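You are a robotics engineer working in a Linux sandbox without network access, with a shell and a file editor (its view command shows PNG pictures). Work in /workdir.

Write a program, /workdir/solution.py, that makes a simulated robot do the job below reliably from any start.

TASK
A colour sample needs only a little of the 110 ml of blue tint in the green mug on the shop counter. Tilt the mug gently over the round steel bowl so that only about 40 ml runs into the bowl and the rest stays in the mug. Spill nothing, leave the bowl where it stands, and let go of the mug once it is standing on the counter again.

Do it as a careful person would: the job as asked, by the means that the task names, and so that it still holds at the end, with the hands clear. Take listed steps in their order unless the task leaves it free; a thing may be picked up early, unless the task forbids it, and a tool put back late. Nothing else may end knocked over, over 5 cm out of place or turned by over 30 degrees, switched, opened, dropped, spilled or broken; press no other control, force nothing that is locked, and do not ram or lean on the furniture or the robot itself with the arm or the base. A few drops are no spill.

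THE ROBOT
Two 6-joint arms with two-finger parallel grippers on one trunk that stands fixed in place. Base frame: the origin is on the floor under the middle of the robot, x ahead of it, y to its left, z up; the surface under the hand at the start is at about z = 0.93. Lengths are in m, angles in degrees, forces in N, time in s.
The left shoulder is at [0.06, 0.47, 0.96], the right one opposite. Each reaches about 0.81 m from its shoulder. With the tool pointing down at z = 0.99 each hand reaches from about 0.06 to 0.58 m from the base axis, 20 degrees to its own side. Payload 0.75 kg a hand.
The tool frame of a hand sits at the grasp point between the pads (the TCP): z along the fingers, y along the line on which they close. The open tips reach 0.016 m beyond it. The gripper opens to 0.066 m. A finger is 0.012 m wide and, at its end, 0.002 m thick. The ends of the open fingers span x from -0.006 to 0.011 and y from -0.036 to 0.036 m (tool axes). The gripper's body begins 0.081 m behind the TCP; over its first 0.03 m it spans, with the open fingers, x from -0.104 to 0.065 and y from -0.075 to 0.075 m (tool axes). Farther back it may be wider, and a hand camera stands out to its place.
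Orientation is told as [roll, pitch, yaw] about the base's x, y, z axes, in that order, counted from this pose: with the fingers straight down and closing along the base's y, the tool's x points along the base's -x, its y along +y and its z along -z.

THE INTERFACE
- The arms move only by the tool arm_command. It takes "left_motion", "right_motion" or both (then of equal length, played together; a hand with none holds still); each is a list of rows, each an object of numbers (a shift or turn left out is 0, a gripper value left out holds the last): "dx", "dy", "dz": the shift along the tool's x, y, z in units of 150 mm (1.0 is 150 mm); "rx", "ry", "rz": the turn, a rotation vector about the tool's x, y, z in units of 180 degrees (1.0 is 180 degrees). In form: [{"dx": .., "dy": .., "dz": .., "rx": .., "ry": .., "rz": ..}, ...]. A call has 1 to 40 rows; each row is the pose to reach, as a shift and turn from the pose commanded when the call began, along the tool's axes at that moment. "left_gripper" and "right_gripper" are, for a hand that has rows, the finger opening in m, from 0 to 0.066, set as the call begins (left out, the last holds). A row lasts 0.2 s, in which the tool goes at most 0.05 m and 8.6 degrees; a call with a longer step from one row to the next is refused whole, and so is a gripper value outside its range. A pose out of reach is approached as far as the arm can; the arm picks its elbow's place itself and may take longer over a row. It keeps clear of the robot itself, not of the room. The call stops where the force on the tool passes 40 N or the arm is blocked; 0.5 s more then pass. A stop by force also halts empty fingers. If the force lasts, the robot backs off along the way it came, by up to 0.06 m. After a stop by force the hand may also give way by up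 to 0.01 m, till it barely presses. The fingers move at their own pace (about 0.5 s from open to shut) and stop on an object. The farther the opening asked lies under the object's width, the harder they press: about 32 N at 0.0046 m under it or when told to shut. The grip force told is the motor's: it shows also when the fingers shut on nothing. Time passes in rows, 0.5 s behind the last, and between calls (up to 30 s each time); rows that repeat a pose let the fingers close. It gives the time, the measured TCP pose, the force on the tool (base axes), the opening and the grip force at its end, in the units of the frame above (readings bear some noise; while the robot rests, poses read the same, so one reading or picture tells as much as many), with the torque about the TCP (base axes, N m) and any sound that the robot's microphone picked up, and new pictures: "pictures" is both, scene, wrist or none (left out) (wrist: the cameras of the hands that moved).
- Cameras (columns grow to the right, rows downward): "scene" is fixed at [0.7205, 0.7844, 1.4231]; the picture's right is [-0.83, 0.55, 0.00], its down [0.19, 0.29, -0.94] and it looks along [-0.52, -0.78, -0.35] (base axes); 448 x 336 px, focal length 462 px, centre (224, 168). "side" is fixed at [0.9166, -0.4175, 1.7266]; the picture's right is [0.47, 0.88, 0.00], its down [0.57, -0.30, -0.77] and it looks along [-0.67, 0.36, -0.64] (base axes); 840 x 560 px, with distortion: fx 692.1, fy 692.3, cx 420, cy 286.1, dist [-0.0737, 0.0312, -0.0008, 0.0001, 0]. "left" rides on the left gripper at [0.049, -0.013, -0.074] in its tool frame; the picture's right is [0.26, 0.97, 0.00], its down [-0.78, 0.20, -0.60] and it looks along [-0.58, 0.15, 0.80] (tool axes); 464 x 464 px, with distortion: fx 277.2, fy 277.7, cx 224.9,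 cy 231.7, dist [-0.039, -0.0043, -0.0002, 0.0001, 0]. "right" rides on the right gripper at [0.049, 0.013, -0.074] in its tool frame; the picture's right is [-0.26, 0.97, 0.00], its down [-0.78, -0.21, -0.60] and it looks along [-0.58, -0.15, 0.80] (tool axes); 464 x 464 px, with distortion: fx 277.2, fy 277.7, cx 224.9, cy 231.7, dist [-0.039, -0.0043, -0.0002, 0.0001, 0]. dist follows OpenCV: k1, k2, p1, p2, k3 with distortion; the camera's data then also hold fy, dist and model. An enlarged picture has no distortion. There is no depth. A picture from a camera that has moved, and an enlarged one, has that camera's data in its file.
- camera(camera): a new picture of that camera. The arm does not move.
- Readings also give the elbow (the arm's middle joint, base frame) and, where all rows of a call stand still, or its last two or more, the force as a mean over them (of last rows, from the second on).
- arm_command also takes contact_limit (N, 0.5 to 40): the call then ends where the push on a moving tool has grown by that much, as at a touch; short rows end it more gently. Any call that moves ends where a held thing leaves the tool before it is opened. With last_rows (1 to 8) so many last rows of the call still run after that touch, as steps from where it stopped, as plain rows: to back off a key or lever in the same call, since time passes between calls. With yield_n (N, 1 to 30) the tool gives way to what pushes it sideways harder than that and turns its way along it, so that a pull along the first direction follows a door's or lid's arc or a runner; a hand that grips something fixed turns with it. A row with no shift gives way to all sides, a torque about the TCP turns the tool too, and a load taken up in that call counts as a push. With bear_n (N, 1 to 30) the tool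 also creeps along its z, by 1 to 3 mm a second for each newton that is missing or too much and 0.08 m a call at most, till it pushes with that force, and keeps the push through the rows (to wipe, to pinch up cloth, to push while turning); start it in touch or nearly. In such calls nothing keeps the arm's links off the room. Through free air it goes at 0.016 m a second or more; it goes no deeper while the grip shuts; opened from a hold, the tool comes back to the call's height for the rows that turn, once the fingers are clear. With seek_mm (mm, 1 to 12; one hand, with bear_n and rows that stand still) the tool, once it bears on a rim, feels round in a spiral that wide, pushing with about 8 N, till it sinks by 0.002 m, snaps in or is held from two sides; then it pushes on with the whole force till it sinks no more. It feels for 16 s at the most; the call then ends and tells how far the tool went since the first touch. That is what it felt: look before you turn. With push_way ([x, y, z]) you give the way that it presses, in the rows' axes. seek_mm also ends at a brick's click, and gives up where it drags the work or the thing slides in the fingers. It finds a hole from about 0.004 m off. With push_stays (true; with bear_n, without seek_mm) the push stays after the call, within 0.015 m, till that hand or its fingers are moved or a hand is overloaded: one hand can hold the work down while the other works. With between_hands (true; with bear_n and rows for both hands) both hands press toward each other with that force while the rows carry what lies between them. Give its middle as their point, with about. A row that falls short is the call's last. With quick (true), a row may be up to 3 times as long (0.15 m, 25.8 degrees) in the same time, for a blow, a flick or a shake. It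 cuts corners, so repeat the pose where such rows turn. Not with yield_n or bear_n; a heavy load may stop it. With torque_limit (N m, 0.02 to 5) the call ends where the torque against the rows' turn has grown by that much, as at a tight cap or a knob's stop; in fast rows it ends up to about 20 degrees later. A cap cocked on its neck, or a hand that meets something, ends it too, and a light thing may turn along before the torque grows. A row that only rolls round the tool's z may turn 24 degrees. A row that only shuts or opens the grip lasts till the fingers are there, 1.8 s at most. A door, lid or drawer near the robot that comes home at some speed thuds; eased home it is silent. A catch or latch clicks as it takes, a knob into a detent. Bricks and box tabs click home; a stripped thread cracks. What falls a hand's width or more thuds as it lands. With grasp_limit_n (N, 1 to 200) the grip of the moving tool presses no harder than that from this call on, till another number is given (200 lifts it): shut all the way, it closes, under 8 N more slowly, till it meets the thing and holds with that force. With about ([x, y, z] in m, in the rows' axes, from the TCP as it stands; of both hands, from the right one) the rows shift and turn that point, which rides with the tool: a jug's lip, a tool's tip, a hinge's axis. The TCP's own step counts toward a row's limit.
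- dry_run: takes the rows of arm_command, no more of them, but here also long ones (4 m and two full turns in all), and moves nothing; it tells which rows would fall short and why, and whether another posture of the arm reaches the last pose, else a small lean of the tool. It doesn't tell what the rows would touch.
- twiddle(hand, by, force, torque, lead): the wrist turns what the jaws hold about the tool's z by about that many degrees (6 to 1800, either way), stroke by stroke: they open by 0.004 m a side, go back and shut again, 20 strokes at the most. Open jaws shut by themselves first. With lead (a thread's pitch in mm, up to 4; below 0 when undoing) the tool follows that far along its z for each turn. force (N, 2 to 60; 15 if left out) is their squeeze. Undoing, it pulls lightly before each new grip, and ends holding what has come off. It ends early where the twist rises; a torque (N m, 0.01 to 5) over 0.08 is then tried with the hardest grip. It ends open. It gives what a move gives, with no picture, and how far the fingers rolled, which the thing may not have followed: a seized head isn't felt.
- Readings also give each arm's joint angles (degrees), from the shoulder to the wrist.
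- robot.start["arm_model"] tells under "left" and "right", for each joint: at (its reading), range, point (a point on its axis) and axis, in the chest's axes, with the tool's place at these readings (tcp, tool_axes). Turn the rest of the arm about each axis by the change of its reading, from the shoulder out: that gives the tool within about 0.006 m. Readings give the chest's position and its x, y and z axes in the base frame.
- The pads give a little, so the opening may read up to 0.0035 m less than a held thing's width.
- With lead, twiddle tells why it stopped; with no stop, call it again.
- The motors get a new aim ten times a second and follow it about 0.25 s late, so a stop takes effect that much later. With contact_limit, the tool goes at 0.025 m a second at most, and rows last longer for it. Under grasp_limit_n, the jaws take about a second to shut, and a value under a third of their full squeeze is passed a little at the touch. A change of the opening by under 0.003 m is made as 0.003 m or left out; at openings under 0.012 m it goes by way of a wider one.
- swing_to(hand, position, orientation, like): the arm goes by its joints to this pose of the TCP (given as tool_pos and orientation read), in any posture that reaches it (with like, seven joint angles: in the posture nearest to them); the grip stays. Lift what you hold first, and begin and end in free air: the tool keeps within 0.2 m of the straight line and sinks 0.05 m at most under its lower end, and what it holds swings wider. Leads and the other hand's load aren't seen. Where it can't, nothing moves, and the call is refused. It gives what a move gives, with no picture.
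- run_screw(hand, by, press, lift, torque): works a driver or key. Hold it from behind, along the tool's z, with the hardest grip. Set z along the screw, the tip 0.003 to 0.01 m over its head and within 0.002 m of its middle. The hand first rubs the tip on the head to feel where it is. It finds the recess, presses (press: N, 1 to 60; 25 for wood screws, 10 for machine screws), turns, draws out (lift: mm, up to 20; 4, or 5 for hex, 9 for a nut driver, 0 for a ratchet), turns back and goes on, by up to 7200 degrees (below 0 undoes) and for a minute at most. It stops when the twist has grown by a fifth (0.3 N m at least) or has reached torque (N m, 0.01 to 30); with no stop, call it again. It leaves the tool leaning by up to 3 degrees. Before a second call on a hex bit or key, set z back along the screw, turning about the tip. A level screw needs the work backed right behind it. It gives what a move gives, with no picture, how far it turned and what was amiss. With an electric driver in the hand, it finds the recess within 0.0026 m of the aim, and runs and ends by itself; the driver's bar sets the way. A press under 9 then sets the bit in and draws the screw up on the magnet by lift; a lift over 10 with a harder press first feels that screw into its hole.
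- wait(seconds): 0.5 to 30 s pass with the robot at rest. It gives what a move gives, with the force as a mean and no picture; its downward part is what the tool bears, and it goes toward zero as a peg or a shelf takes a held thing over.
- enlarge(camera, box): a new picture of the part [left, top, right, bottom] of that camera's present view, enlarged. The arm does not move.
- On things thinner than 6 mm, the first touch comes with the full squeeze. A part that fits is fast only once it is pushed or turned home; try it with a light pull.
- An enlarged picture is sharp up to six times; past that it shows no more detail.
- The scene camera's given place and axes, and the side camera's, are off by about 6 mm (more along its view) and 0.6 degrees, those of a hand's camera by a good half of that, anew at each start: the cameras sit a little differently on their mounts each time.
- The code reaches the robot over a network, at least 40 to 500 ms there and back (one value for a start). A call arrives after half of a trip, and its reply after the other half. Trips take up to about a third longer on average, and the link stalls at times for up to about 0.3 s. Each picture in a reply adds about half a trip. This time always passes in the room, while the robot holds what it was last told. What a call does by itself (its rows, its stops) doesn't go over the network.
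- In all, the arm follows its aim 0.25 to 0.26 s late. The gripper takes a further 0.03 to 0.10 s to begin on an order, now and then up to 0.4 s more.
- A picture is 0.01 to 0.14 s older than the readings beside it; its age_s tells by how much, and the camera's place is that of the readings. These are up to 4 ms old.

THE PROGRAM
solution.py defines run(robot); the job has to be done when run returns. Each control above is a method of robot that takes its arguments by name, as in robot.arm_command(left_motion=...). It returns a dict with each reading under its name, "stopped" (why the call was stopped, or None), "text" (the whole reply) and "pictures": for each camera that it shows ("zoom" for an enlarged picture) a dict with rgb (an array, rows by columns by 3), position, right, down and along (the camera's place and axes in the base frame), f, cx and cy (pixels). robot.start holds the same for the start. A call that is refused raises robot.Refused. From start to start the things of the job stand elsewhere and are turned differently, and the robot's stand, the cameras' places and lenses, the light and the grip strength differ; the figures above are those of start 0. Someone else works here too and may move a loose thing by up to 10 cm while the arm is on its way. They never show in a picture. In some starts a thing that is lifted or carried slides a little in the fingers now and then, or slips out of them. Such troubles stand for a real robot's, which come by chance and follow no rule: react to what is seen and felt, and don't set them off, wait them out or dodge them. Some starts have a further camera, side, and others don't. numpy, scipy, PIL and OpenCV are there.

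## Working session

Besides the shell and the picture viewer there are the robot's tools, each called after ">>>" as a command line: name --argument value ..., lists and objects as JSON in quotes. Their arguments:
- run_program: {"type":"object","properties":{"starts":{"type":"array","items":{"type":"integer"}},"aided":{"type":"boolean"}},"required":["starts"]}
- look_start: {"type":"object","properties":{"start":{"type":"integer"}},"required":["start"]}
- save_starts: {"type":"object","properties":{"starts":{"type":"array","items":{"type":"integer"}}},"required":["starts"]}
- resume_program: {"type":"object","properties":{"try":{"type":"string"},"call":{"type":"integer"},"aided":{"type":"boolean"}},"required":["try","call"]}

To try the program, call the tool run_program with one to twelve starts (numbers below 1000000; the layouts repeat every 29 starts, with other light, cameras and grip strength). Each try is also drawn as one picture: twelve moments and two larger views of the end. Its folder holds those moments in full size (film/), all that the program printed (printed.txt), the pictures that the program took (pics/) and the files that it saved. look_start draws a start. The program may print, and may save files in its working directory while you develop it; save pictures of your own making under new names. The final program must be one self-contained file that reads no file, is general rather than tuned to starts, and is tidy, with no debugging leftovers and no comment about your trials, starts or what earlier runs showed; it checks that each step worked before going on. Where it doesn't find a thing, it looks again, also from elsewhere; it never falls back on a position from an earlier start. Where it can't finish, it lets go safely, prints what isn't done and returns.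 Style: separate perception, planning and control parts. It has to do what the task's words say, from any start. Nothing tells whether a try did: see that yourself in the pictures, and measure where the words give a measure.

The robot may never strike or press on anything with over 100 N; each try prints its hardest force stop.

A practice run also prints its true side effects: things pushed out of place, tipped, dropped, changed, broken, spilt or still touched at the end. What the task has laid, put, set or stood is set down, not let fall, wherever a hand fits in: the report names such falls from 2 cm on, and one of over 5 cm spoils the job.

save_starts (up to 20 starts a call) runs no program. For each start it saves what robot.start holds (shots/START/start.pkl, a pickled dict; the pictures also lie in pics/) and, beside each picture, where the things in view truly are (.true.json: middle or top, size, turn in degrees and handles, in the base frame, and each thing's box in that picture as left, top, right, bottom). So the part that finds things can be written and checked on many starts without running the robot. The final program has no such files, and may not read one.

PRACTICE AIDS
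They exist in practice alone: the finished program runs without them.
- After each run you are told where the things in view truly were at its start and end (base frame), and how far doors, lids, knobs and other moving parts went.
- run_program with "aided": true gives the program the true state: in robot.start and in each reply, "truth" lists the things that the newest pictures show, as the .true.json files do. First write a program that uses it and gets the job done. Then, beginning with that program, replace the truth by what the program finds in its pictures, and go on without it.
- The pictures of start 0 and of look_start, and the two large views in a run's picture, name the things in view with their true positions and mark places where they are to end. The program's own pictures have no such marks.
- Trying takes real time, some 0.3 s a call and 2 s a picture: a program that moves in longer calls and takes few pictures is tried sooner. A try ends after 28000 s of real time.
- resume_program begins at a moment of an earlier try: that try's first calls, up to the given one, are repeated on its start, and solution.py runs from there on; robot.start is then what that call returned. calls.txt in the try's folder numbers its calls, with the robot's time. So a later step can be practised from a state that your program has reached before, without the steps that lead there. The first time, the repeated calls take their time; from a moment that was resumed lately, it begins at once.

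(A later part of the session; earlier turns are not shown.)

```bash
cd /workdir; cat src/a_geometry*; cat src/b_perception*
```

```text
"""Pour about 40 ml of tint from the green mug into the steel bowl.

The hand cameras find both vessels.  One hand pinches the mug's wall, tilts it
over the bowl in small steps and reads what is left from the tint's edge inside
the mug, while the other hand's camera checks the lip against the bowl.  If no
arm can both reach the mug and pour, the mug is first stood nearer to the bowl.

Lengths are in metres, angles in degrees, volumes in millilitres.  A pose is a
4 x 4 matrix; a vessel's frame lies in the middle of its rim, with z up its axis
and the mug's x toward its handle.
"""
from copy import copy
from dataclasses import dataclass, replace

import cv2
import numpy as np
from scipy.ndimage import gaussian_filter1d, maximum_filter, maximum_filter1d
from scipy.optimize import least_squares
from scipy.spatial.transform import Rotation

DOSE = 40.0
COUNTER_Z = 0.93

MUG_MASS = 0.33
MUG_HEIGHT = 0.095
MUG_RADIUS = 0.039
MUG_RIM_RADIUS = 0.0373       # where the green glaze meets the white lining
MUG_OVAL = (0.0002, -53.0)    # how much wider the rim is on its long axis, and that axis from the handle
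MUG_BORE = 0.03345            # inner radius
MUG_DEPTH = 0.0872            # from the rim to the inner bottom
HANDLE_REACH = 0.077
BOWL_HEIGHT = 0.07
BOWL_RADIUS = 0.06
BOWL_RIM_RADIUS = 0.0577
WIDE_OPEN, WALL_OPENING = 0.066, 0.04
SHOULDER_STRENGTH = 11.1      # N m that a shoulder surely lifts

UP = np.array([0.0, 0.0, 1.0])
HANDLE_LINE = np.array([[0.048, 0, -0.016], [0.058, 0, -0.02], [0.066, 0, -0.03], [0.071, 0, -0.045],
                        [0.066, 0, -0.06], [0.058, 0, -0.07]])


class Trouble(Exception):
    """A step did not work."""


# --------------------------------------------------------------------------
# Geometry
# --------------------------------------------------------------------------

def wrap(angle):
    return (angle + 180.0) % 360.0 - 180.0


def unit(vector):
    return vector / np.linalg.norm(vector, axis=-1, keepdims=True)


def bearing(vector):
    return np.degrees(np.arctan2(vector[..., 1], vector[..., 0]))


def angle_between(a, b):
    return np.degrees(np.arccos(np.clip(np.sum(unit(a) * unit(b), axis=-1), -1, 1)))


def level(angle):
    """The horizontal unit vector with this bearing."""
    angle = np.radians(angle)
    return np.stack([np.cos(angle), np.sin(angle), np.zeros_like(angle)], axis=-1)


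def shift(offset):
    offset = np.asarray(offset, float)
    pose = np.tile(np.eye(4), offset.shape[:-1] + (1, 1))
    pose[..., :3, 3] = offset
    return pose


def turn(axis, angle):
    """The pose turned about the axis 'x', 'y' or 'z'; the angle may be an array."""
    angle = np.radians(np.asarray(angle, float))
    i, j = {"x": (1, 2), "y": (2, 0), "z": (0, 1)}[axis]
    pose = np.tile(np.eye(4), angle.shape + (1, 1))
    pose[..., i, i] = pose[..., j, j] = np.cos(angle)
    pose[..., j, i] = np.sin(angle)
    pose[..., i, j] = -np.sin(angle)
    return pose


def frame(origin, z_axis, x_hint):
    pose = shift(origin)
    x_axis = unit(x_hint - z_axis * (x_hint @ z_axis))
    pose[:3, :3] = np.column_stack([x_axis, np.cross(z_axis, x_axis), z_axis])
    return pose


def transform(pose, points):
    return points @ np.swapaxes(pose[..., :3, :3], -1, -2) + pose[..., None, :3, 3]


def circle(radius, count, height=0.0):
    return radius * level(np.linspace(0, 360, count, endpoint=False)) + height * UP


def nudged(pose, values):
    """The pose shifted along its own axes by three values, and leaned about its x and y by two more."""
    return pose @ shift(values[:3]) @ turn("x", values[3]) @ turn("y", values[4])


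def pose_from_reading(reading, side):
    pose = shift(reading[side + "_tool_pos"])
    pose[:3, :3] = Rotation.from_euler("xyz", reading[side + "_orientation"], degrees=True).as_matrix()
    return pose @ turn("y", 180)


class Kinematics:
    """Waist, shoulder, elbow and a spherical wrist; elbow up, wrist bent down."""

    MOVING = [0, 1, 3, 4, 5, 6]

    def __init__(self, start, side):
        self.side, model = side, start["arm_model"][side]
        shoulder, elbow, wrist = np.array(model["point"])[[1, 3, 5]]
        self.shoulder = shoulder + np.array(start["chest position"])
        self.upper_arm = np.linalg.norm(elbow - shoulder)
        self.forearm = np.linalg.norm(wrist - elbow)
        self.hand = np.linalg.norm(np.array(model["tcp"]) - wrist)
        self.sign = np.sign(model["axis"][0][2])
        outward = level(self.sign * model["at"][0])
        self.crook = np.degrees(np.arctan2((elbow - shoulder) @ outward, (elbow - shoulder)[2])) - model["at"][1]
        self.low, self.high = (np.array(model["range"])[self.MOVING] + [6.0, -6.0]).T
        self.low[2] = 39.0          # a straighter elbow reads joint friction as a collision
        self.low[4] = 14.0          # a straighter wrist is singular
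        self.slack = 0.0
        self.load = MUG_MASS        # in kg
        self.miss = np.zeros(3)     # how far a mug over the bowl is seen to be from where this arm reads it

    def relaxed(self, slack):
        """The same arm for a plan that may use up this much of the reserve in its limits."""
        arm = copy(self)
        arm.slack = slack
        return arm

    def pose(self, joints):
        q = np.moveaxis(np.asarray(joints, float), -1, 0)
        return (shift(self.shoulder) @ turn("z", self.sign * q[0])
                @ turn("y", q[1] + self.crook) @ shift(self.upper_arm * UP)
                @ turn("y", q[2] - self.crook) @ shift(self.forearm * UP)
                @ turn("z", self.sign * q[3]) @ turn("y", q[4])
                @ turn("z", self.sign * q[5]) @ shift(self.hand * UP))

    def joints(self, pose):
        wrist = pose[..., :3, 3] - self.hand * pose[..., :3, 2] - self.shoulder
        a, b = self.upper_arm, self.forearm
        span = np.clip(np.linalg.norm(wrist, axis=-1), 0.05, a + b - 1e-6)
        waist, slope = bearing(wrist), angle_between(wrist, UP)
        upper = slope - np.degrees(np.arccos((a * a + span ** 2 - b * b) / (2 * a * span))) - self.crook
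        fore = slope + np.degrees(np.arccos((b * b + span ** 2 - a * a) / (2 * b * span)))
        rest = turn("y", -fore) @ turn("z", -waist) @ pose
        roll = np.degrees(np.arctan2(rest[..., 2, 1], -rest[..., 2, 0]))
        return np.stack([self.sign * waist, upper, fore - upper, self.sign * bearing(rest[..., :3, 2]),
                         angle_between(rest[..., :3, 2], UP), self.sign * roll], axis=-1)

    def margin(self, poses):
        """Least distance from a joint limit along paths of poses; below 0 is out of reach."""
        joints = np.unwrap(self.joints(poses), period=360, axis=-2)
        reserve = np.minimum(joints - self.low, self.high - joints).min(axis=-1)
        strength = 30 * (SHOULDER_STRENGTH - self.shoulder_load(poses, joints))
        return np.minimum(reserve, strength).min(axis=-1) + self.slack

    def shoulder_load(self, poses, joints):
        """The moment that the arm and the mug put on the shoulder, in N m."""
        elbow = self.upper_arm * np.sin(np.radians(joints[..., 1] + self.crook))
        wrist = elbow + self.forearm * np.sin(np.radians(joints[..., 1] + joints[..., 2]))
        fingers = np.sum(poses[..., :3, 2] * level(self.sign * joints[..., 0]), axis=-1)
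        return 9.8 * (0.8 * elbow + 0.85 * wrist + (0.3 + self.load) * (wrist + (self.hand + 0.02) * fingers))

    def roll(self, pose):
        return self.joints(pose)[..., 5]

    def peak_between(self, start, goal):
        """Joints halfway, but with shoulder and elbow each raised to the higher end."""
        middle = (start + goal) / 2
        raised = np.concatenate([middle[:1], np.minimum(start, goal)[1:3] - 0.3, middle[3:]])
        wrists = self.pose([middle, raised]) @ [0, 0, -self.hand, 1]
        return middle + wrap(self.joints(shift((wrists[1] - wrists[0])[:3]) @ self.pose(middle)) - middle)

    def leaned_into_reach(self, poses):
        """Poses that are too far out, leaned about the TCP by up to 14 degrees till the elbow is bent enough."""
        out = poses[:, :3, 3] - self.shoulder
        distance = np.linalg.norm(out, axis=1)
        span = abs(self.upper_arm + self.forearm * np.exp(1j * np.radians(self.low[2] + 3 - self.crook)))
        most = np.arccos(np.clip((distance ** 2 + self.hand ** 2 - span ** 2) / (2 * distance * self.hand), -1, 1))
        lean = np.clip(angle_between(poses[:, :3, 2], out) - np.degrees(most), 0, 14)
        leans = Rotation.from_rotvec(unit(np.cross(poses[:, :3, 2], out) + 1e-9) * lean[:, None], degrees=True)
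        leaned = poses.copy()
        leaned[:, :3, :3] = leans.as_matrix() @ poses[:, :3, :3]
        return leaned


# --------------------------------------------------------------------------
# Perception
# --------------------------------------------------------------------------

# Corners of a finger's outline in the tool frame, y counted from its pad.
FINGER_OUTLINE = np.array([[0.0131, 0.0149, -0.010], [0.0092, -0.0003, 0.0158],
                           [-0.0008, -0.0006, 0.0151], [-0.0173, 0.004, -0.030]])


class View:
    """A picture with its camera."""

    def __init__(self, picture):
        self.rgb = np.asarray(picture["rgb"], np.float32)
        self.size = np.array(self.rgb.shape[1::-1])
        self.pose = frame(picture["position"], unit(np.array(picture["along"])), np.array(picture["right"]))
        self.focal = np.array([picture["f"], picture.get("fy") or picture["f"]])
        self.centre = np.array([picture["cx"], picture["cy"]])
        self.lens = np.zeros(5) if picture.get("dist") is None else np.array(picture["dist"])

    @property
    def position(self):
        return self.pose[:3, 3]

    def distort(self, ideal):
        x, y = ideal[..., 0], ideal[..., 1]
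        k1, k2, p1, p2, k3 = self.lens
        r2 = np.minimum(x * x + y * y, 2.0)
        gain = 1 + r2 * (k1 + r2 * (k2 + r2 * k3))
        return np.stack([x * gain + 2 * p1 * x * y + p2 * (r2 + 2 * x * x),
                         y * gain + 2 * p2 * x * y + p1 * (r2 + 2 * y * y)], axis=-1)

    def project(self, points):
        local = (points - self.position) @ self.pose[:3, :3]
        return self.distort(local[..., :2] / np.maximum(local[..., 2:], 1e-3)) * self.focal + self.centre

    def rays(self, pixels):
        ideal = seen = (pixels - self.centre) / self.focal
        for _ in range(6):
            ideal = ideal + seen - self.distort(ideal)
        return unit(np.concatenate([ideal, np.ones_like(ideal[..., :1])], axis=-1) @ self.pose[:3, :3].T)

    def on_plane(self, rays, point, normal):
        return self.position + rays * ((point - self.position) @ normal / (rays @ normal))[..., None]

    def scale(self, point):
        """Pixels per metre at that point."""
        return self.focal[0] / max((point - self.position) @ self.pose[:3, 2], 1e-3)

    def shows(self, pixels):
        return np.all((pixels > 2) & (pixels < self.size - 3), axis=-1)


def sample(image, pixels):
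    grid = pixels.reshape(len(pixels), -1, 2).astype(np.float32) - 0.5
    values = cv2.remap(image, grid[..., 0], grid[..., 1], cv2.INTER_LINEAR, borderMode=cv2.BORDER_REPLICATE)
    return values.reshape(pixels.shape[:-1] + image.shape[2:])


def gradients(image, blur):
    smooth = cv2.GaussianBlur(image, (0, 0), blur)
    return cv2.Sobel(smooth, cv2.CV_32F, 1, 0) / 8, cv2.Sobel(smooth, cv2.CV_32F, 0, 1) / 8


def outward_normals(loop):
    """Of a closed curve of pixels that runs along the first axis."""
    along = np.roll(loop, -1, axis=0) - np.roll(loop, 1, axis=0)
    normals = unit(along[..., ::-1] * [1, -1] + 1e-9)
    return normals * np.sign(np.sum((loop - loop.mean(axis=0)) * normals, axis=(0, -1)))[..., None]


def find_edges(view, image, pixels, normals, reach, order=1, share=1.0):
    """Along each normal, a rise (order 1) or a ridge (order 2), and its strength.

    Of those with at least `share` of the strongest one's strength, the outermost is taken.
    """
    steps = np.arange(-reach - 4, reach + 4.01, 0.5)
    profiles = sample(image, pixels[:, None] + steps[:, None] * normals[:, None])
    response = gaussian_filter1d(profiles, 2, axis=1, order=order) * (2 if order == 1 else -4)
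    peaks = response * ((response == maximum_filter1d(response, 3, axis=1)) & (np.abs(steps) <= reach))
    best = len(steps) - 1 - (peaks >= share * peaks.max(axis=1, keepdims=True))[:, ::-1].argmax(axis=1)
    before, peak, after = (response[np.arange(len(best)), np.clip(best + k, 0, len(steps) - 1)] for k in (-1, 0, 1))
    between = np.clip(0.25 * (before - after) / np.minimum(before - 2 * peak + after, -1e-9), -0.5, 0.5)
    found = pixels + (steps[best] + between)[:, None] * normals
    return found, peaks[np.arange(len(best)), best] * view.shows(found)


def camera_offset(view, pictures):
    """How far a hand camera truly is from its given place, in its own axes, told by the open fingers' outline.

    `view` is the camera in the tool's frame.  Edges that show in none of the pictures do not count.
    """
    points, ahead = [], []
    for side in (-1, 1):
        corners = (FINGER_OUTLINE + [0, WIDE_OPEN / 2, 0]) * [1, side, 1]
        for first, second, count in zip(corners, corners[1:], (10, 5, 10)):
            points.append(first + np.linspace(0.15, 0.85, count)[:, None] * (second - first))
            ahead.append(points[-1] + 0.01 * (second - first))
    points = np.vstack(points)
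    along = unit(view.project(np.vstack(ahead)) - view.project(points))[:, None]
    best = np.zeros(3)
    for step, count, blur in ((0.001, 9, 2.0), (0.0003, 5, 1.0)):
        offsets = best + np.mgrid[(slice(-count, count + 1),) * 3].reshape(3, -1).T * step * [1, 1, 1.8]
        pixels = view.project(points - (offsets @ view.pose[:3, :3].T)[:, None])
        scores = 0.0
        for rgb in pictures:
            dx, dy = (sample(slope, pixels) for slope in gradients(np.log(rgb + 20), blur))
            across = np.abs(dx * along[..., 1] - dy * along[..., 0]).max(axis=-1)
            lengthwise = np.abs(dx * along[..., 0] + dy * along[..., 1]).max(axis=-1)
            edge = np.maximum(across - 2 * lengthwise, 0)
            scores += (edge / (edge + 0.04)).mean(axis=1)
        best = offsets[scores.argmax()]
    return best


def fit_curves(view, curves, finders, sways, reach, slack=0.9):
    """Fit closed curves to edges that lie up to `reach` pixels off.

    `curves` gives their points for a vector of values, which are expected within `sways` of zero.
    Returns the values and, for each curve, the share of it that was seen within `slack` pixels.
    """
    sways, values = np.array(sways), np.zeros(len(sways))
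    for search in np.geomspace(max(reach, 6), 2.5, 4):
        matches = []
        for points, finder in zip(curves(values), finders):
            pixels = view.project(points)
            normals = outward_normals(pixels)
            found, good = finder(view, points, pixels, normals, search)
            if good.sum() < 12:
                return values, [0.0] * len(finders)
            matches.append((good, found[good], normals[good]))
        spread = max(search / 6, 0.4)

        def misses(trial):
            return [np.sum((view.project(points[good]) - found) * normals, axis=1)
                    for points, (good, found, normals) in zip(curves(trial), matches)]

        def residuals(trial):
            off = np.concatenate(misses(trial)) / spread
            return np.concatenate([np.sign(off) * np.sqrt(np.log1p(off ** 2)), 2 * trial / sways])

        values = least_squares(residuals, values, x_scale=sways, method="lm").x
    return values, [np.sum(np.abs(off) < slack) / len(match[0]) for off, match in zip(misses(values), matches)]


def greenness(view):
    red, green, blue = np.moveaxis(view.rgb, -1, 0)
    return (green - (red + blue) / 2) / (cv2.GaussianBlur(green, (0, 0), 3) + 25)


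def mug_edges(view, points, pixels, normals, reach):
    """Where the white lining meets the green glaze."""
    found, strength = find_edges(view, greenness(view), pixels, normals, reach)
    lining = sample(view.rgb, found - 2.5 * normals)
    return found, (strength > 0.025) & (lining.min(axis=1) > 0.62 * lining.max(axis=1)) & (lining.max(axis=1) > 40)


def bowl_edges(view, points, pixels, normals, reach):
    """The bright ridge of the steel rim, with grey inside it."""
    found, strength = find_edges(view, np.log(view.rgb.min(axis=2) + 20), pixels, normals, reach, order=2)
    inside = sample(view.rgb, found - 5 * normals)
    return found, (strength > 0.015) & (np.ptp(inside, axis=1) < 0.35 * inside.max(axis=1) + 5)


def mug_outline():
    ring = circle(1.0, 200)
    return ring * (MUG_RIM_RADIUS + MUG_OVAL[0] * np.cos(np.radians(2 * (bearing(ring) - MUG_OVAL[1]))))[:, None]


@dataclass(eq=False)
class Vessel:
    """How a vessel's rim looks, and how high it is when the vessel stands on the counter."""
    name: str
    radius: float
    rim_z: float
    outline: np.ndarray
    edges: callable


MUG = Vessel("mug", MUG_RIM_RADIUS, COUNTER_Z + MUG_HEIGHT, mug_outline(), mug_edges)
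BOWL = Vessel("bowl", BOWL_RIM_RADIUS, COUNTER_Z + BOWL_HEIGHT, circle(BOWL_RIM_RADIUS, 200), bowl_edges)


def ring_candidates(view, vessel):
    """Middles of level rings of the vessel's size and height that are white or grey inside, the likeliest first."""
    step = 0.002
    size = int(vessel.radius / step) + 6
    offsets = np.mgrid[-size:size + 1, -size:size + 1] * step
    distance, double_angle = np.hypot(*offsets), 2 * np.arctan2(*offsets)
    ring = np.exp(-((distance - vessel.radius) / 0.004) ** 2)
    disc = 1.0 * (distance < vessel.radius - 0.008)
    area = np.mgrid[0.14:0.74:step, -0.7:0.7:step, 0:1][..., 0].transpose(1, 2, 0)
    found = []
    for height in vessel.rim_z + np.linspace(-0.03, 0.03, 5):
        points = area + height * UP
        pixels = view.project(points)
        top = sample(view.rgb, pixels)
        shown = view.shows(pixels) & (angle_between(view.position - points, UP) < 72)
        dx, dy = gradients(np.log(top + 20), 1.0)
        edges = ((dx + 1j * dy) ** 2).sum(axis=2)
        edges *= shown / (np.abs(edges) + 0.001)
        roundness = (cv2.filter2D(edges.real, -1, ring * np.cos(double_angle))
                     + cv2.filter2D(edges.imag, -1, ring * np.sin(double_angle))) / ring.sum()
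        grey = shown * np.interp(np.ptp(top, axis=2) / (top.max(axis=2) + 15), [0.25, 0.45], [1, 0])
        scores = roundness * cv2.filter2D(grey, -1, disc / disc.sum())
        peaks = (scores == maximum_filter(scores, 25)) & (scores > 0.3)
        found += zip(scores[peaks], points[peaks])
    best = []
    for _, point in sorted(found, key=lambda entry: -entry[0]):
        if all(angle_between(point - view.position, other - view.position) > 4 for other in best):
            best.append(point)
    return best[:3]


def likeliest_rim(view, mug, reach):
    """The mug's pose shifted by up to `reach`, so that its rim lies best on an edge from white to green."""
    across = slice(-reach, reach, 0.0015)
    offsets = np.mgrid[across, across, -reach:reach:5j].reshape(3, -1).T @ view.pose[:3, :3].T
    pixels = view.project(transform(mug, MUG.outline[::4])[:, None] + offsets)
    normals = outward_normals(pixels)
    dx, dy = (sample(slope, pixels) for slope in gradients(greenness(view), 2.0))
    rise = dx * normals[..., 0] + dy * normals[..., 1] - 2 * np.abs(dx * normals[..., 1] - dy * normals[..., 0])
    white = sample(view.rgb, pixels - 5 * normals)
    white = white.min(axis=-1) > 0.62 * white.max(axis=-1)
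    return shift(offsets[(rise.clip(0, 0.01) * white).sum(axis=0).argmax()]) @ mug


def fit_rim(view, vessel, guess, reach, sway, least=0.3, slack=0.9):
    """The vessel's pose, up to `reach` from the guess and leaning by about `sway`.

    None if less than the share `least` of its rim shows.
    """
    values, (seen,) = fit_curves(view, lambda trial: [transform(nudged(guess, trial), vessel.outline)], [vessel.edges],
                                 [0.05] * 3 + [sway] * 2, reach * view.scale(guess[:3, 3]), slack)
    return nudged(guess, values) if seen > least else None


@dataclass
class Sighting:
    """Where a camera saw a standing vessel's rim.  Its distance is far surer than its bearing."""
    camera: np.ndarray
    place: np.ndarray
    raw_place: np.ndarray     # as seen, which is steadier for telling a move


def sighting_of(view, vessel, rim):
    """The sighting with the camera's lean taken out.  None if the vessel would not look so on the counter."""
    sight = Rotation.from_rotvec(np.cross(rim[:3, 2], UP)).apply(rim[:3, 3] - view.position)
    drop = view.position[2] - vessel.rim_z
    if angle_between(rim[:3, 2], UP) > 12 or abs(sight[2] + drop) > 0.035:
        return None
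    if np.linalg.norm(sight[:2]) > drop:
        sight = np.sqrt(max(sight @ sight - drop ** 2, 0)) * level(bearing(sight))
    return Sighting(view.position, (view.position + sight) * [1, 1, 0] + vessel.rim_z * UP, rim[:3, 3])


def fuse(sightings):
    """The place that best agrees with sightings from different sides."""
    ways = [level(bearing(sighting.place - sighting.camera)) for sighting in sightings]
    weights = [np.eye(3) + 10 * np.outer(way, way) for way in ways]
    return np.linalg.solve(sum(weights), sum(weight @ seen.place for weight, seen in zip(weights, sightings)))


def find_handle(view, mug):
    """The mug's pose turned so that x points to the handle.  None if no handle shows."""
    red, green, blue = np.moveaxis(view.rgb, -1, 0)
    glaze = np.clip(8 * (green - np.maximum(red, blue)) / (green + 25), 0, 1)
    turns = np.arange(0.0, 360.0, 2.0)
    pixels = view.project(transform(mug @ turn("z", turns), HANDLE_LINE[:4]))
    found = sample(glaze, pixels) * view.shows(pixels)
    scores = (found - (np.roll(found, 9, axis=0) + np.roll(found, -9, axis=0)) / 2).mean(axis=1)
    scores = gaussian_filter1d(scores, 2, mode="wrap")
    return mug @ turn("z", turns[scores.argmax()]) if scores.max() > 0.4 else None


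def counter_edge(view, mug):
    """The x up to which the counter's even brown is seen to run from a standing mug toward the robot."""
    counter = frame(mug[:3, 3] - MUG_HEIGHT * mug[:3, 2], mug[:3, 2], level(0.0))
    points = np.mgrid[-0.05:-0.2:-0.002, -0.15:0.15:0.002, 0:1][..., 0].transpose(1, 2, 0)
    pixels = view.project(transform(counter, points))
    red, green, blue = np.moveaxis(sample(cv2.GaussianBlur(view.rgb, (0, 0), 1), pixels), -1, 0)
    even = maximum_filter(np.hypot(*gradients(np.log((green + 20) / (red + 20)), 0.7)), 5) < 0.045
    bare = view.shows(pixels) & (red > green) & (red > blue + 3) & even
    return mug[0, 3] + points[np.append(bare[:-1].mean(axis=1) < 0.35, True).argmax(), 0, 0]


# The tint's surface is told by its normal `up` and its `head`, the height over the lowest point of the inner rim.

def tint_volume(tilt, head):
    across = np.linspace(-0.995, 0.995, 200)
    tilt, head = np.radians(tilt)[..., None], np.asarray(head)[..., None]
    column = MUG_DEPTH + (head - (1 + across) * MUG_BORE * np.sin(tilt)) / np.cos(tilt)
    return 1e6 * np.pi * MUG_BORE ** 2 * np.average(column.clip(0), axis=-1, weights=np.sqrt(1 - across ** 2))


def head_for(volume, tilt):
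    heads = np.linspace(-0.09, 0.03, 241)
    return np.interp(volume, tint_volume(tilt, heads), heads)


def tilt_for(volume, head):
    tilts = np.arange(86.0, 19.0, -0.5)
    return np.interp(volume, tint_volume(tilts, head), tilts)


def tint_edge(mug, up, head, count=240):
    """Where the surface meets the wall."""
    ring = circle(MUG_BORE, count)
    slope = up @ mug[:3, :3]
    rise = np.asarray(head)[..., None] - MUG_BORE * np.hypot(*slope[:2]) - ring @ slope
    return transform(mug, ring + (rise / slope[2])[..., None] * UP)


def shows_inside(view, mug, points):
    """Whether points of the inner wall show through the mug's mouth."""
    centre, axis = mug[:3, 3], mug[:3, 2]
    mouth = np.linalg.norm(view.on_plane(points - view.position, centre, axis) - centre, axis=-1)
    return (mouth < MUG_BORE - 0.001) & (np.abs((centre - points) @ axis - MUG_DEPTH / 2) < MUG_DEPTH / 2 - 0.004)


def past_finger(view, mug, tool, opening, points):
    """Whether points show clear of the finger that is in the mug."""
    side = np.sign((mug - tool)[:3, 3] @ tool[:3, 1])
    edge = transform(tool, (FINGER_OUTLINE[:2] + [0, opening / 2, 0]) * [1, side, 1]) - view.position
    normal = unit(np.cross(*edge))
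    return unit(points - view.position) @ normal * np.sign(normal @ tool[:3, 0]) > 0.03


def lining_shade(view):
    """High on the white lining, low on the dark blue tint."""
    return view.rgb[..., :2].mean(axis=2) - 0.5 * view.rgb[..., 2]


def likeliest_head(view, mug, up, heads, shows):
    points = tint_edge(mug, up, heads, 480).swapaxes(0, 1)
    pixels = view.project(points)
    normals = outward_normals(pixels)
    dx, dy = (sample(slope, pixels) for slope in gradients(np.log(lining_shade(view).clip(0) + 8), 2.5))
    rise = dx * normals[..., 0] + dy * normals[..., 1] - 2 * np.abs(dx * normals[..., 1] - dy * normals[..., 0])
    return heads[(rise.clip(0, 0.1) * shows(points)).sum(axis=0).argmax()]


def fit_standing_tint(view, mug):
    """The pose of a standing mug whose rim was found, and the volume in it.  None if no edge of tint shows."""
    shade = lining_shade(view)

    def shows(points):
        return shows_inside(view, mug, points)

    def edges(view, points, pixels, normals, reach):
        found, strength = find_edges(view, shade, pixels, normals, reach, share=0.4)
        darker = sample(shade, found - 3 * normals) < 0.85 * sample(shade, found + 3 * normals)
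        return found, (strength > 1) & darker & shows(points)

    def curves(values):
        pose = nudged(mug, values)
        return transform(pose, MUG.outline), tint_edge(pose, pose[:3, 2], head + values[5])

    head = likeliest_head(view, mug, mug[:3, 2], np.arange(-MUG_DEPTH, -0.03, 0.0005), shows)
    for reach in (24, 12):
        values, seen = fit_curves(view, curves, [mug_edges, edges], [0.05] * 3 + [5.0] * 2 + [0.05], reach)
        mug, head = nudged(mug, values), head + values[5]
    return (mug, float(tint_volume(0.0, head))) if seen[1] > 0.3 else None


def fit_tilted_tint(view, mug, tool, opening, up, sway, heads):
    """The surface in a held mug: its normal, within about `sway` of `up`, and its head.  None if no edge shows."""
    shade = np.log(lining_shade(view).clip(0) + 8)

    def shows(points):
        return shows_inside(view, mug, points) & past_finger(view, mug, tool, opening, points)

    def edges(view, points, pixels, normals, reach):
        found, strength = find_edges(view, shade, pixels, normals, reach, share=0.6)
        darker = sample(shade, found + 4 * normals) - sample(shade, found - 4 * normals) > 0.15
        return found, (strength > 0.02) & darker & shows(points)

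    def surface(values):
        return (turn("x", values[1]) @ turn("y", values[2]))[:3, :3] @ up, head + values[0]

    head = likeliest_head(view, mug, up, heads, shows)
    values, (seen,) = fit_curves(view, lambda trial: [tint_edge(mug, *surface(trial), 900)], [edges],
                                 [0.05, sway, sway], 14)
    return surface(values) if seen > 0.01 else None
```

```bash
cd /workdir; cat src/c_planning*
```

```text
# --------------------------------------------------------------------------
# Planning
# --------------------------------------------------------------------------

GRIP_LEAN = 24.0              # of the fingers along the wall, so that the camera looks into the mug
GRIP_DEPTH = 0.0175           # a deeper pinch wedges on the curved wall and turns the mug
LEAST_DEPTH = 0.024           # of the fingertips below the rim, for a safe hold
HANDLE_GAP = 52.0             # least angle from the handle to the fingers or the lip
LIFT = 0.025
BOWL_CLEARANCE = 0.028
BOWL_GAP = 0.135              # least distance from the bowl's axis to a place for the mug
CLUTTER_HEIGHT = 0.13         # of unknown things farther back on the counter
FREE_BEHIND = 0.06            # how far behind the mug's axis low parts of the hand may freely go
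EASY_REACH = 0.37             # x from which nearer places gain nothing
EDGE_GAP = 0.046               # least distance from the counter's edge to the mug's axis
GOOD_MARGIN = 12.0
MOST_SLACK = 6.0              # the joints' reserve, for when the mug is held or nothing else reaches
AZIMUTHS = np.arange(0.0, 360.0, 10.0)
GRIP_ANGLES = AZIMUTHS[np.abs(wrap(AZIMUTHS)) >= HANDLE_GAP]
CARRY_BONUS = 3.0             # a joint that is near its limit only in passing counts less
GRIP_GAIN = 1.5               # and so does one that is near it only while the mug stands
MOST_ROLL = 110.0             # of the wrist, from the pick to the pour
LIP_WORTH = {155.0: 1.0, 170.0: 0.95, 140.0: 0.92, 125.0: 0.78, 185.0: 0.75}    # by the angle from the fingers
INSET_WORTH = {0.0: 1.0, 0.012: 0.88, 0.024: 0.7}
RELAY_WORTH = 0.65
SAFE_HEAD = -0.011            # of the tint as the mug arrives over the bowl
POUR_HEAD = 0.0025            # from which the tint runs

HAND_POINTS = np.array(
    [[x, y, z] for x in (-0.02, 0.02) for y in (-0.075, 0.075) for z in (-0.081, -0.11)]
    + [[-0.115, y, z] for y in (-0.025, 0.025) for z in (-0.081, -0.145)]
    + [[0.065, 0.0, -0.081], [0.0, 0.0, 0.016]])
MUG_POINTS = np.vstack([circle(MUG_RADIUS, 12, -depth) for depth in np.linspace(0, MUG_HEIGHT, 5)] + [HANDLE_LINE])


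@dataclass
class Stance:
    """A way to pour: the lip's bearing on the mug and in the room, and its offset from the bowl's middle."""
    lip: float
    heading: float
    inset: np.ndarray


@dataclass
class Plan:
    """Which arm takes the mug with which hold; it pours, or stands the mug at the pose `relay`."""
    score: float
    arm: Kinematics
    hold: np.ndarray
    relay: np.ndarray = None


def pour_tilts(volume, rest):
    """From a tilt at which the tint lies well back from the lip to one that leaves less than the rest."""
    return np.linspace(tilt_for(volume, SAFE_HEAD), tilt_for(rest, POUR_HEAD) + 3, 5)


def wall_hold(arm, angle):
    """The tool's pose on the mug at this angle from the handle: one finger inside, the camera over the opening."""
    return (turn("z", angle) @ shift([0.035, 0.0, -GRIP_DEPTH]) @ turn("z", 90 * arm.sign)
            @ turn("y", -GRIP_LEAN) @ turn("x", 180))


def backed_off(tool, distance=0.07):
    return tool @ shift(-distance * UP)


def standing(place, heading):
    return shift(place * [1, 1, 0] + (COUNTER_Z + MUG_HEIGHT) * UP) @ turn("z", heading)


def lifted(mug):
    return shift(LIFT * UP) @ mug


def lookout(arm, target):
    """A high pose with the arm drawn in, from which the fingers do not hide the target."""
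    joints = np.array([arm.sign * bearing(target - arm.shoulder), -38.0, 88.0, 0.0, 80.0, -14.0])
    for _ in range(3):
        sight = target - transform(arm.pose(joints), np.array([0.049, 0.0, -0.074]))[0]
        joints[4] = np.clip(angle_between(sight, UP) + 16.0 - joints[1] - joints[2], 20, 120)
    return arm.pose(joints)


def overlooks(arm, centre):
    """Poses from which the camera looks down into the mug past the fingertips, the best first."""
    outward = bearing(centre - arm.shoulder)
    slants, rolls = np.meshgrid([6.0, 14.0, 22.0, 30.0], np.arange(-180.0, 180.0, 30.0))
    tools = (shift(centre) @ turn("z", outward) @ turn("y", -slants.ravel()) @ shift(0.2 * UP)
             @ turn("z", rolls.ravel()) @ turn("y", -19.0) @ turn("x", 180) @ shift([-0.049, 0.0, 0.074]))
    margins = arm.margin(tools[:, None])
    order = np.argsort(0.4 * slants.ravel() + 0.01 * np.abs(rolls.ravel()) - margins.clip(max=GOOD_MARGIN))
    return [tools[index] for index in order if margins[index] > 0]


def rise_needed(mugs, hold, bowl, beside):
    """How far each pose of the held mug must rise to keep mug and hand off the bowl and the height `beside` it."""
    points = transform(mugs, np.vstack([MUG_POINTS, transform(hold, HAND_POINTS)]))
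    beyond = np.linalg.norm(points[..., :2] - bowl[:2], axis=-1) - BOWL_RADIUS
    floor = np.interp(beyond, [0.015, 0.035], [bowl[2] + BOWL_CLEARANCE, beside])
    return (floor - points[..., 2]).max(axis=-1)


def pouring(stance, tilt, hold, bowl):
    """The mug's poses with its lip over the bowl, as low as is safe."""
    mugs = (shift(bowl + stance.inset) @ turn("z", stance.heading) @ turn("y", tilt)
            @ shift([-MUG_RADIUS, 0, 0]) @ turn("z", -stance.lip))
    return shift(rise_needed(mugs, hold, bowl, bowl[2] - 0.01)[..., None] * UP) @ mugs


def spin_and_tip(mug):
    """A pose's turn about the vertical, and the rotation vector that then tips it, in the turned axes."""
    tip = Rotation.from_rotvec(np.cross(UP, mug[:3, 2]) / np.sinc(angle_between(UP, mug[:3, 2]) / 180))
    spin = bearing(tip.inv().apply(mug[:3, 0]))
    return spin, turn("z", -spin)[:3, :3] @ tip.as_rotvec()


def carry(arm, hold, start, goal, bowl, count=36):
    """The joint margin and the mug's poses on a way that rises over the bowl.

    Away from the bowl the mug is kept low and upright as far as the arm can, so that a slip does no harm.
    """
    backward = start[2, 3] > goal[2, 3]
    low, high = (goal, start) if backward else (start, goal)
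    (low_spin, low_tip), (high_spin, high_tip) = spin_and_tip(low), spin_and_tip(high)
    way, short = (high - low)[:3, 3], wrap(high_spin - low_spin)
    share = np.linspace(0, 1, count)[:, None]
    fade = np.minimum(1, 6 * np.minimum(share, 1 - share))
    open_share = 1 - BOWL_GAP / max(np.linalg.norm(way[:2]), BOWL_GAP)
    best = None
    for flat_share in open_share * np.array([1.0, 0.6, 0.0]):
        late = np.clip((share - flat_share) / (1 - flat_share), 0, 1)
        tips = shift(np.zeros((count, 3)))
        tips[:, :3, :3] = Rotation.from_rotvec((1 - late) * low_tip + late * high_tip).as_matrix()
        line = shift(low[:3, 3] + way * np.hstack([share, share, late]))
        for swing in (short, short - np.copysign(360, short)):
            mugs = line @ turn("z", low_spin + swing * share[:, 0]) @ tips
            rise = np.maximum(rise_needed(mugs, hold, bowl, min(low[2, 3] - MUG_HEIGHT, COUNTER_Z + LIFT)), 0)[:, None]
            rise = np.maximum(rise, fade * gaussian_filter1d(maximum_filter1d(rise, 5, axis=0), 1.2, axis=0))
            mugs = shift(rise * UP) @ mugs
            margin = arm.margin(arm.leaned_into_reach(mugs @ hold))
            if not best or margin > best[0] + 1 and (best[0] <= 0 or swing == short):
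                best = margin, mugs[::-1] if backward else mugs
        if best[0] > GOOD_MARGIN / 3:
            break
    return best


def grip_scores(arm, tools, place):
    """How well the hand reaches these poses on a standing mug, and leaves them, with room to spare."""
    hand = transform(tools, HAND_POINTS)
    overhang = np.where(hand[..., 2] < COUNTER_Z + CLUTTER_HEIGHT, hand[..., 0] - place[0], 0).max(axis=-1)
    margin = arm.margin(np.stack([backed_off(tools), tools, lifted(tools)], axis=-3))
    return np.minimum(GRIP_GAIN * margin, 500 * (FREE_BEHIND - overhang) + GOOD_MARGIN)


def stance_scores(arm, hold, start, bowl, tilts):
    """The stances within reach, the best first, each with its score and the wrist's roll in it.

    Pouring from the side on which the mug stands scores best, as the mug then need not pass over the bowl.
    """
    side_worth = np.interp(np.abs(wrap(AZIMUTHS - bearing(bowl - start[:3, 3]))), [50, 180], [1.0, 0.5])
    found = []
    for opposite, lip_worth in LIP_WORTH.items():
        lip = wrap(bearing(hold[:3, 3]) - arm.sign * opposite)
        for length, inset_worth in INSET_WORTH.items() if abs(lip) >= HANDLE_GAP else []:
            inset = length * level(bearing(arm.shoulder - bowl)) - arm.miss
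            tools = pouring(Stance(lip, AZIMUTHS[:, None], inset), tilts, hold, bowl) @ hold
            margins = arm.margin(tools)
            scores = margins.clip(max=GOOD_MARGIN) * lip_worth * inset_worth * side_worth + 0.02 * margins
            found += [(score, roll, Stance(lip, heading, inset))
                      for score, roll, heading in zip(scores, arm.roll(tools[:, 0]), AZIMUTHS) if score > 0]
    return sorted(found, key=lambda entry: -entry[0])


def plan_pour(arm, hold, start, bowl, tilts):
    """The score and the stance for a mug that is held at `start`, or None."""
    stances = [(score, stance) for score, roll, stance in stance_scores(arm, hold, start, bowl, tilts)
               if abs(roll - arm.roll(start @ hold)) < MOST_ROLL]
    options = []
    for score, stance in stances[:10]:
        margin, _ = carry(arm, hold, start, pouring(stance, tilts[0], hold, bowl), bowl)
        if margin > 0:
            options.append((min(score, margin + CARRY_BONUS), stance))
            if margin + CARRY_BONUS >= score:
                break
    return max(options, key=lambda option: option[0], default=None)


def plan_direct(arm, mug, bowl, tilts):
    holds = wall_hold(arm, GRIP_ANGLES)
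    scores = grip_scores(arm, mug @ holds, mug[:3, 3])
    best = None
    for index in np.argsort(-scores):
        if scores[index] <= 0 or (best and best.score > min(scores[index], GOOD_MARGIN) - 0.5):
            break
        pour = plan_pour(arm, holds[index], lifted(mug), bowl, tilts)
        if pour and (not best or min(scores[index], pour[0]) > best.score):
            best = Plan(min(scores[index], pour[0]), arm, holds[index])
    return best


def free_places(centre, bowl, edge=np.inf):
    """Places from the mug's toward the bowl's, and before these as far as the counter's edge allows."""
    places = [centre + share * (bowl - centre) * [1, 1, 0] for share in np.linspace(0, 1, 31)]
    front = max(edge + EDGE_GAP, bowl[0] - BOWL_RADIUS, EASY_REACH)
    places += [np.array([front, place[1], place[2]]) for place in places if place[0] > front]
    own = [centre] if np.linalg.norm((centre - bowl)[:2]) > BOWL_RADIUS + MUG_RADIUS + 0.015 else []
    return own + [place for place in places if np.linalg.norm((place - bowl)[:2]) > BOWL_GAP]


def handle_room(place, headings, bowl):
    tips = place + HANDLE_REACH * level(headings)
    return 500 * (np.linalg.norm((tips - bowl)[..., :2], axis=-1) - BOWL_RADIUS - 0.02)


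def plan_relay(arms, mug, bowl, edge, tilts):
    """A move of the mug after which one of the arms can pour."""
    places, heading = np.array(free_places(mug[:3, 3], bowl, edge)), bearing(mug[:3, 0])
    ends = np.array([standing(place, AZIMUTHS) for place in places])
    onward = np.full(ends.shape[:2], -np.inf)
    legs = []
    for arm in arms:
        tools = ends @ wall_hold(arm, 0)
        tables = np.array([[grip_scores(arm, row, place) for row, place in zip(tools, places)], arm.roll(tools)])
        for angle in GRIP_ANGLES if tables[0].max() > 0 else []:
            hold, (reach, rolls) = wall_hold(arm, angle), np.roll(tables, -round(angle / AZIMUTHS[1]), axis=2)
            for score, roll, _ in stance_scores(arm, hold, mug, bowl, tilts):
                onward = np.maximum(onward, reach.clip(max=score) * (np.abs(rolls - roll) < MOST_ROLL))
            legs.append((arm, hold, reach.clip(max=grip_scores(arm, mug @ hold, mug[:3, 3]))))
    onward = np.minimum(onward, [handle_room(place, AZIMUTHS, bowl) for place in places])
    candidates = []
    for arm, hold, reach in legs:
        scores = np.minimum(onward, reach) * (1 - np.abs(wrap(AZIMUTHS - heading)) / 1000)
        candidates.append(Plan(scores.max(), arm, hold, ends[np.unravel_index(scores.argmax(), scores.shape)]))
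    for plan in sorted(candidates, key=lambda entry: -entry.score)[:12]:
        margin, _ = carry(plan.arm, plan.hold, lifted(mug), lifted(plan.relay), bowl)
        if min(plan.score, margin) > 0 and any(plan_direct(arm, plan.relay, bowl, tilts) for arm in arms):
            return replace(plan, score=min(plan.score, margin + CARRY_BONUS))
    return None


def plan_job(arms, mug, bowl, edge, tilts, relay_worth):
    """The next pick: straight to the pour where that leaves room at the joints, else by way of a nearer place."""
    for slack in (0.0, MOST_SLACK / 2, MOST_SLACK):
        arms = [arm.relaxed(slack) for arm in arms]
        plans = [plan for plan in (plan_direct(arm, mug, bowl, tilts) for arm in arms) if plan]
        if not any(plan.score > GOOD_MARGIN * relay_worth for plan in plans):
            relay = plan_relay(arms, mug, bowl, edge, tilts)
            plans += [replace(relay, score=relay.score * relay_worth)] if relay else []
        if plans:
            return max(plans, key=lambda plan: plan.score)
    return None


def plan_set_down(arm, hold, start, home, near, bowl):
    """A pose for the mug between its home and the bowl that the hand reaches, as close as may be to `near`."""
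    options = []
    turns = wrap(AZIMUTHS)
    for place in free_places(home[:3, 3], bowl):
        mugs = shift(place - home[:3, 3]) @ home @ turn("z", turns)
        headings = bearing(mugs[:, :3, 0])
        scores = np.minimum(grip_scores(arm, mugs @ hold, place), handle_room(place, headings, bowl))
        costs = (200 * np.linalg.norm((place - near[:3, 3])[:2]) + np.abs(wrap(headings - spin_and_tip(near)[0])) / 10
                 - scores.clip(max=2))
        options += [(cost, mug) for cost, score, mug in zip(costs, scores, mugs) if score > -3]
    for _, mug in sorted(options, key=lambda option: option[0])[:30]:
        if carry(arm, hold, start, lifted(mug), bowl)[0] > min(arm.margin((start @ hold)[None]), 0) - 3:
            return mug
    return home
```

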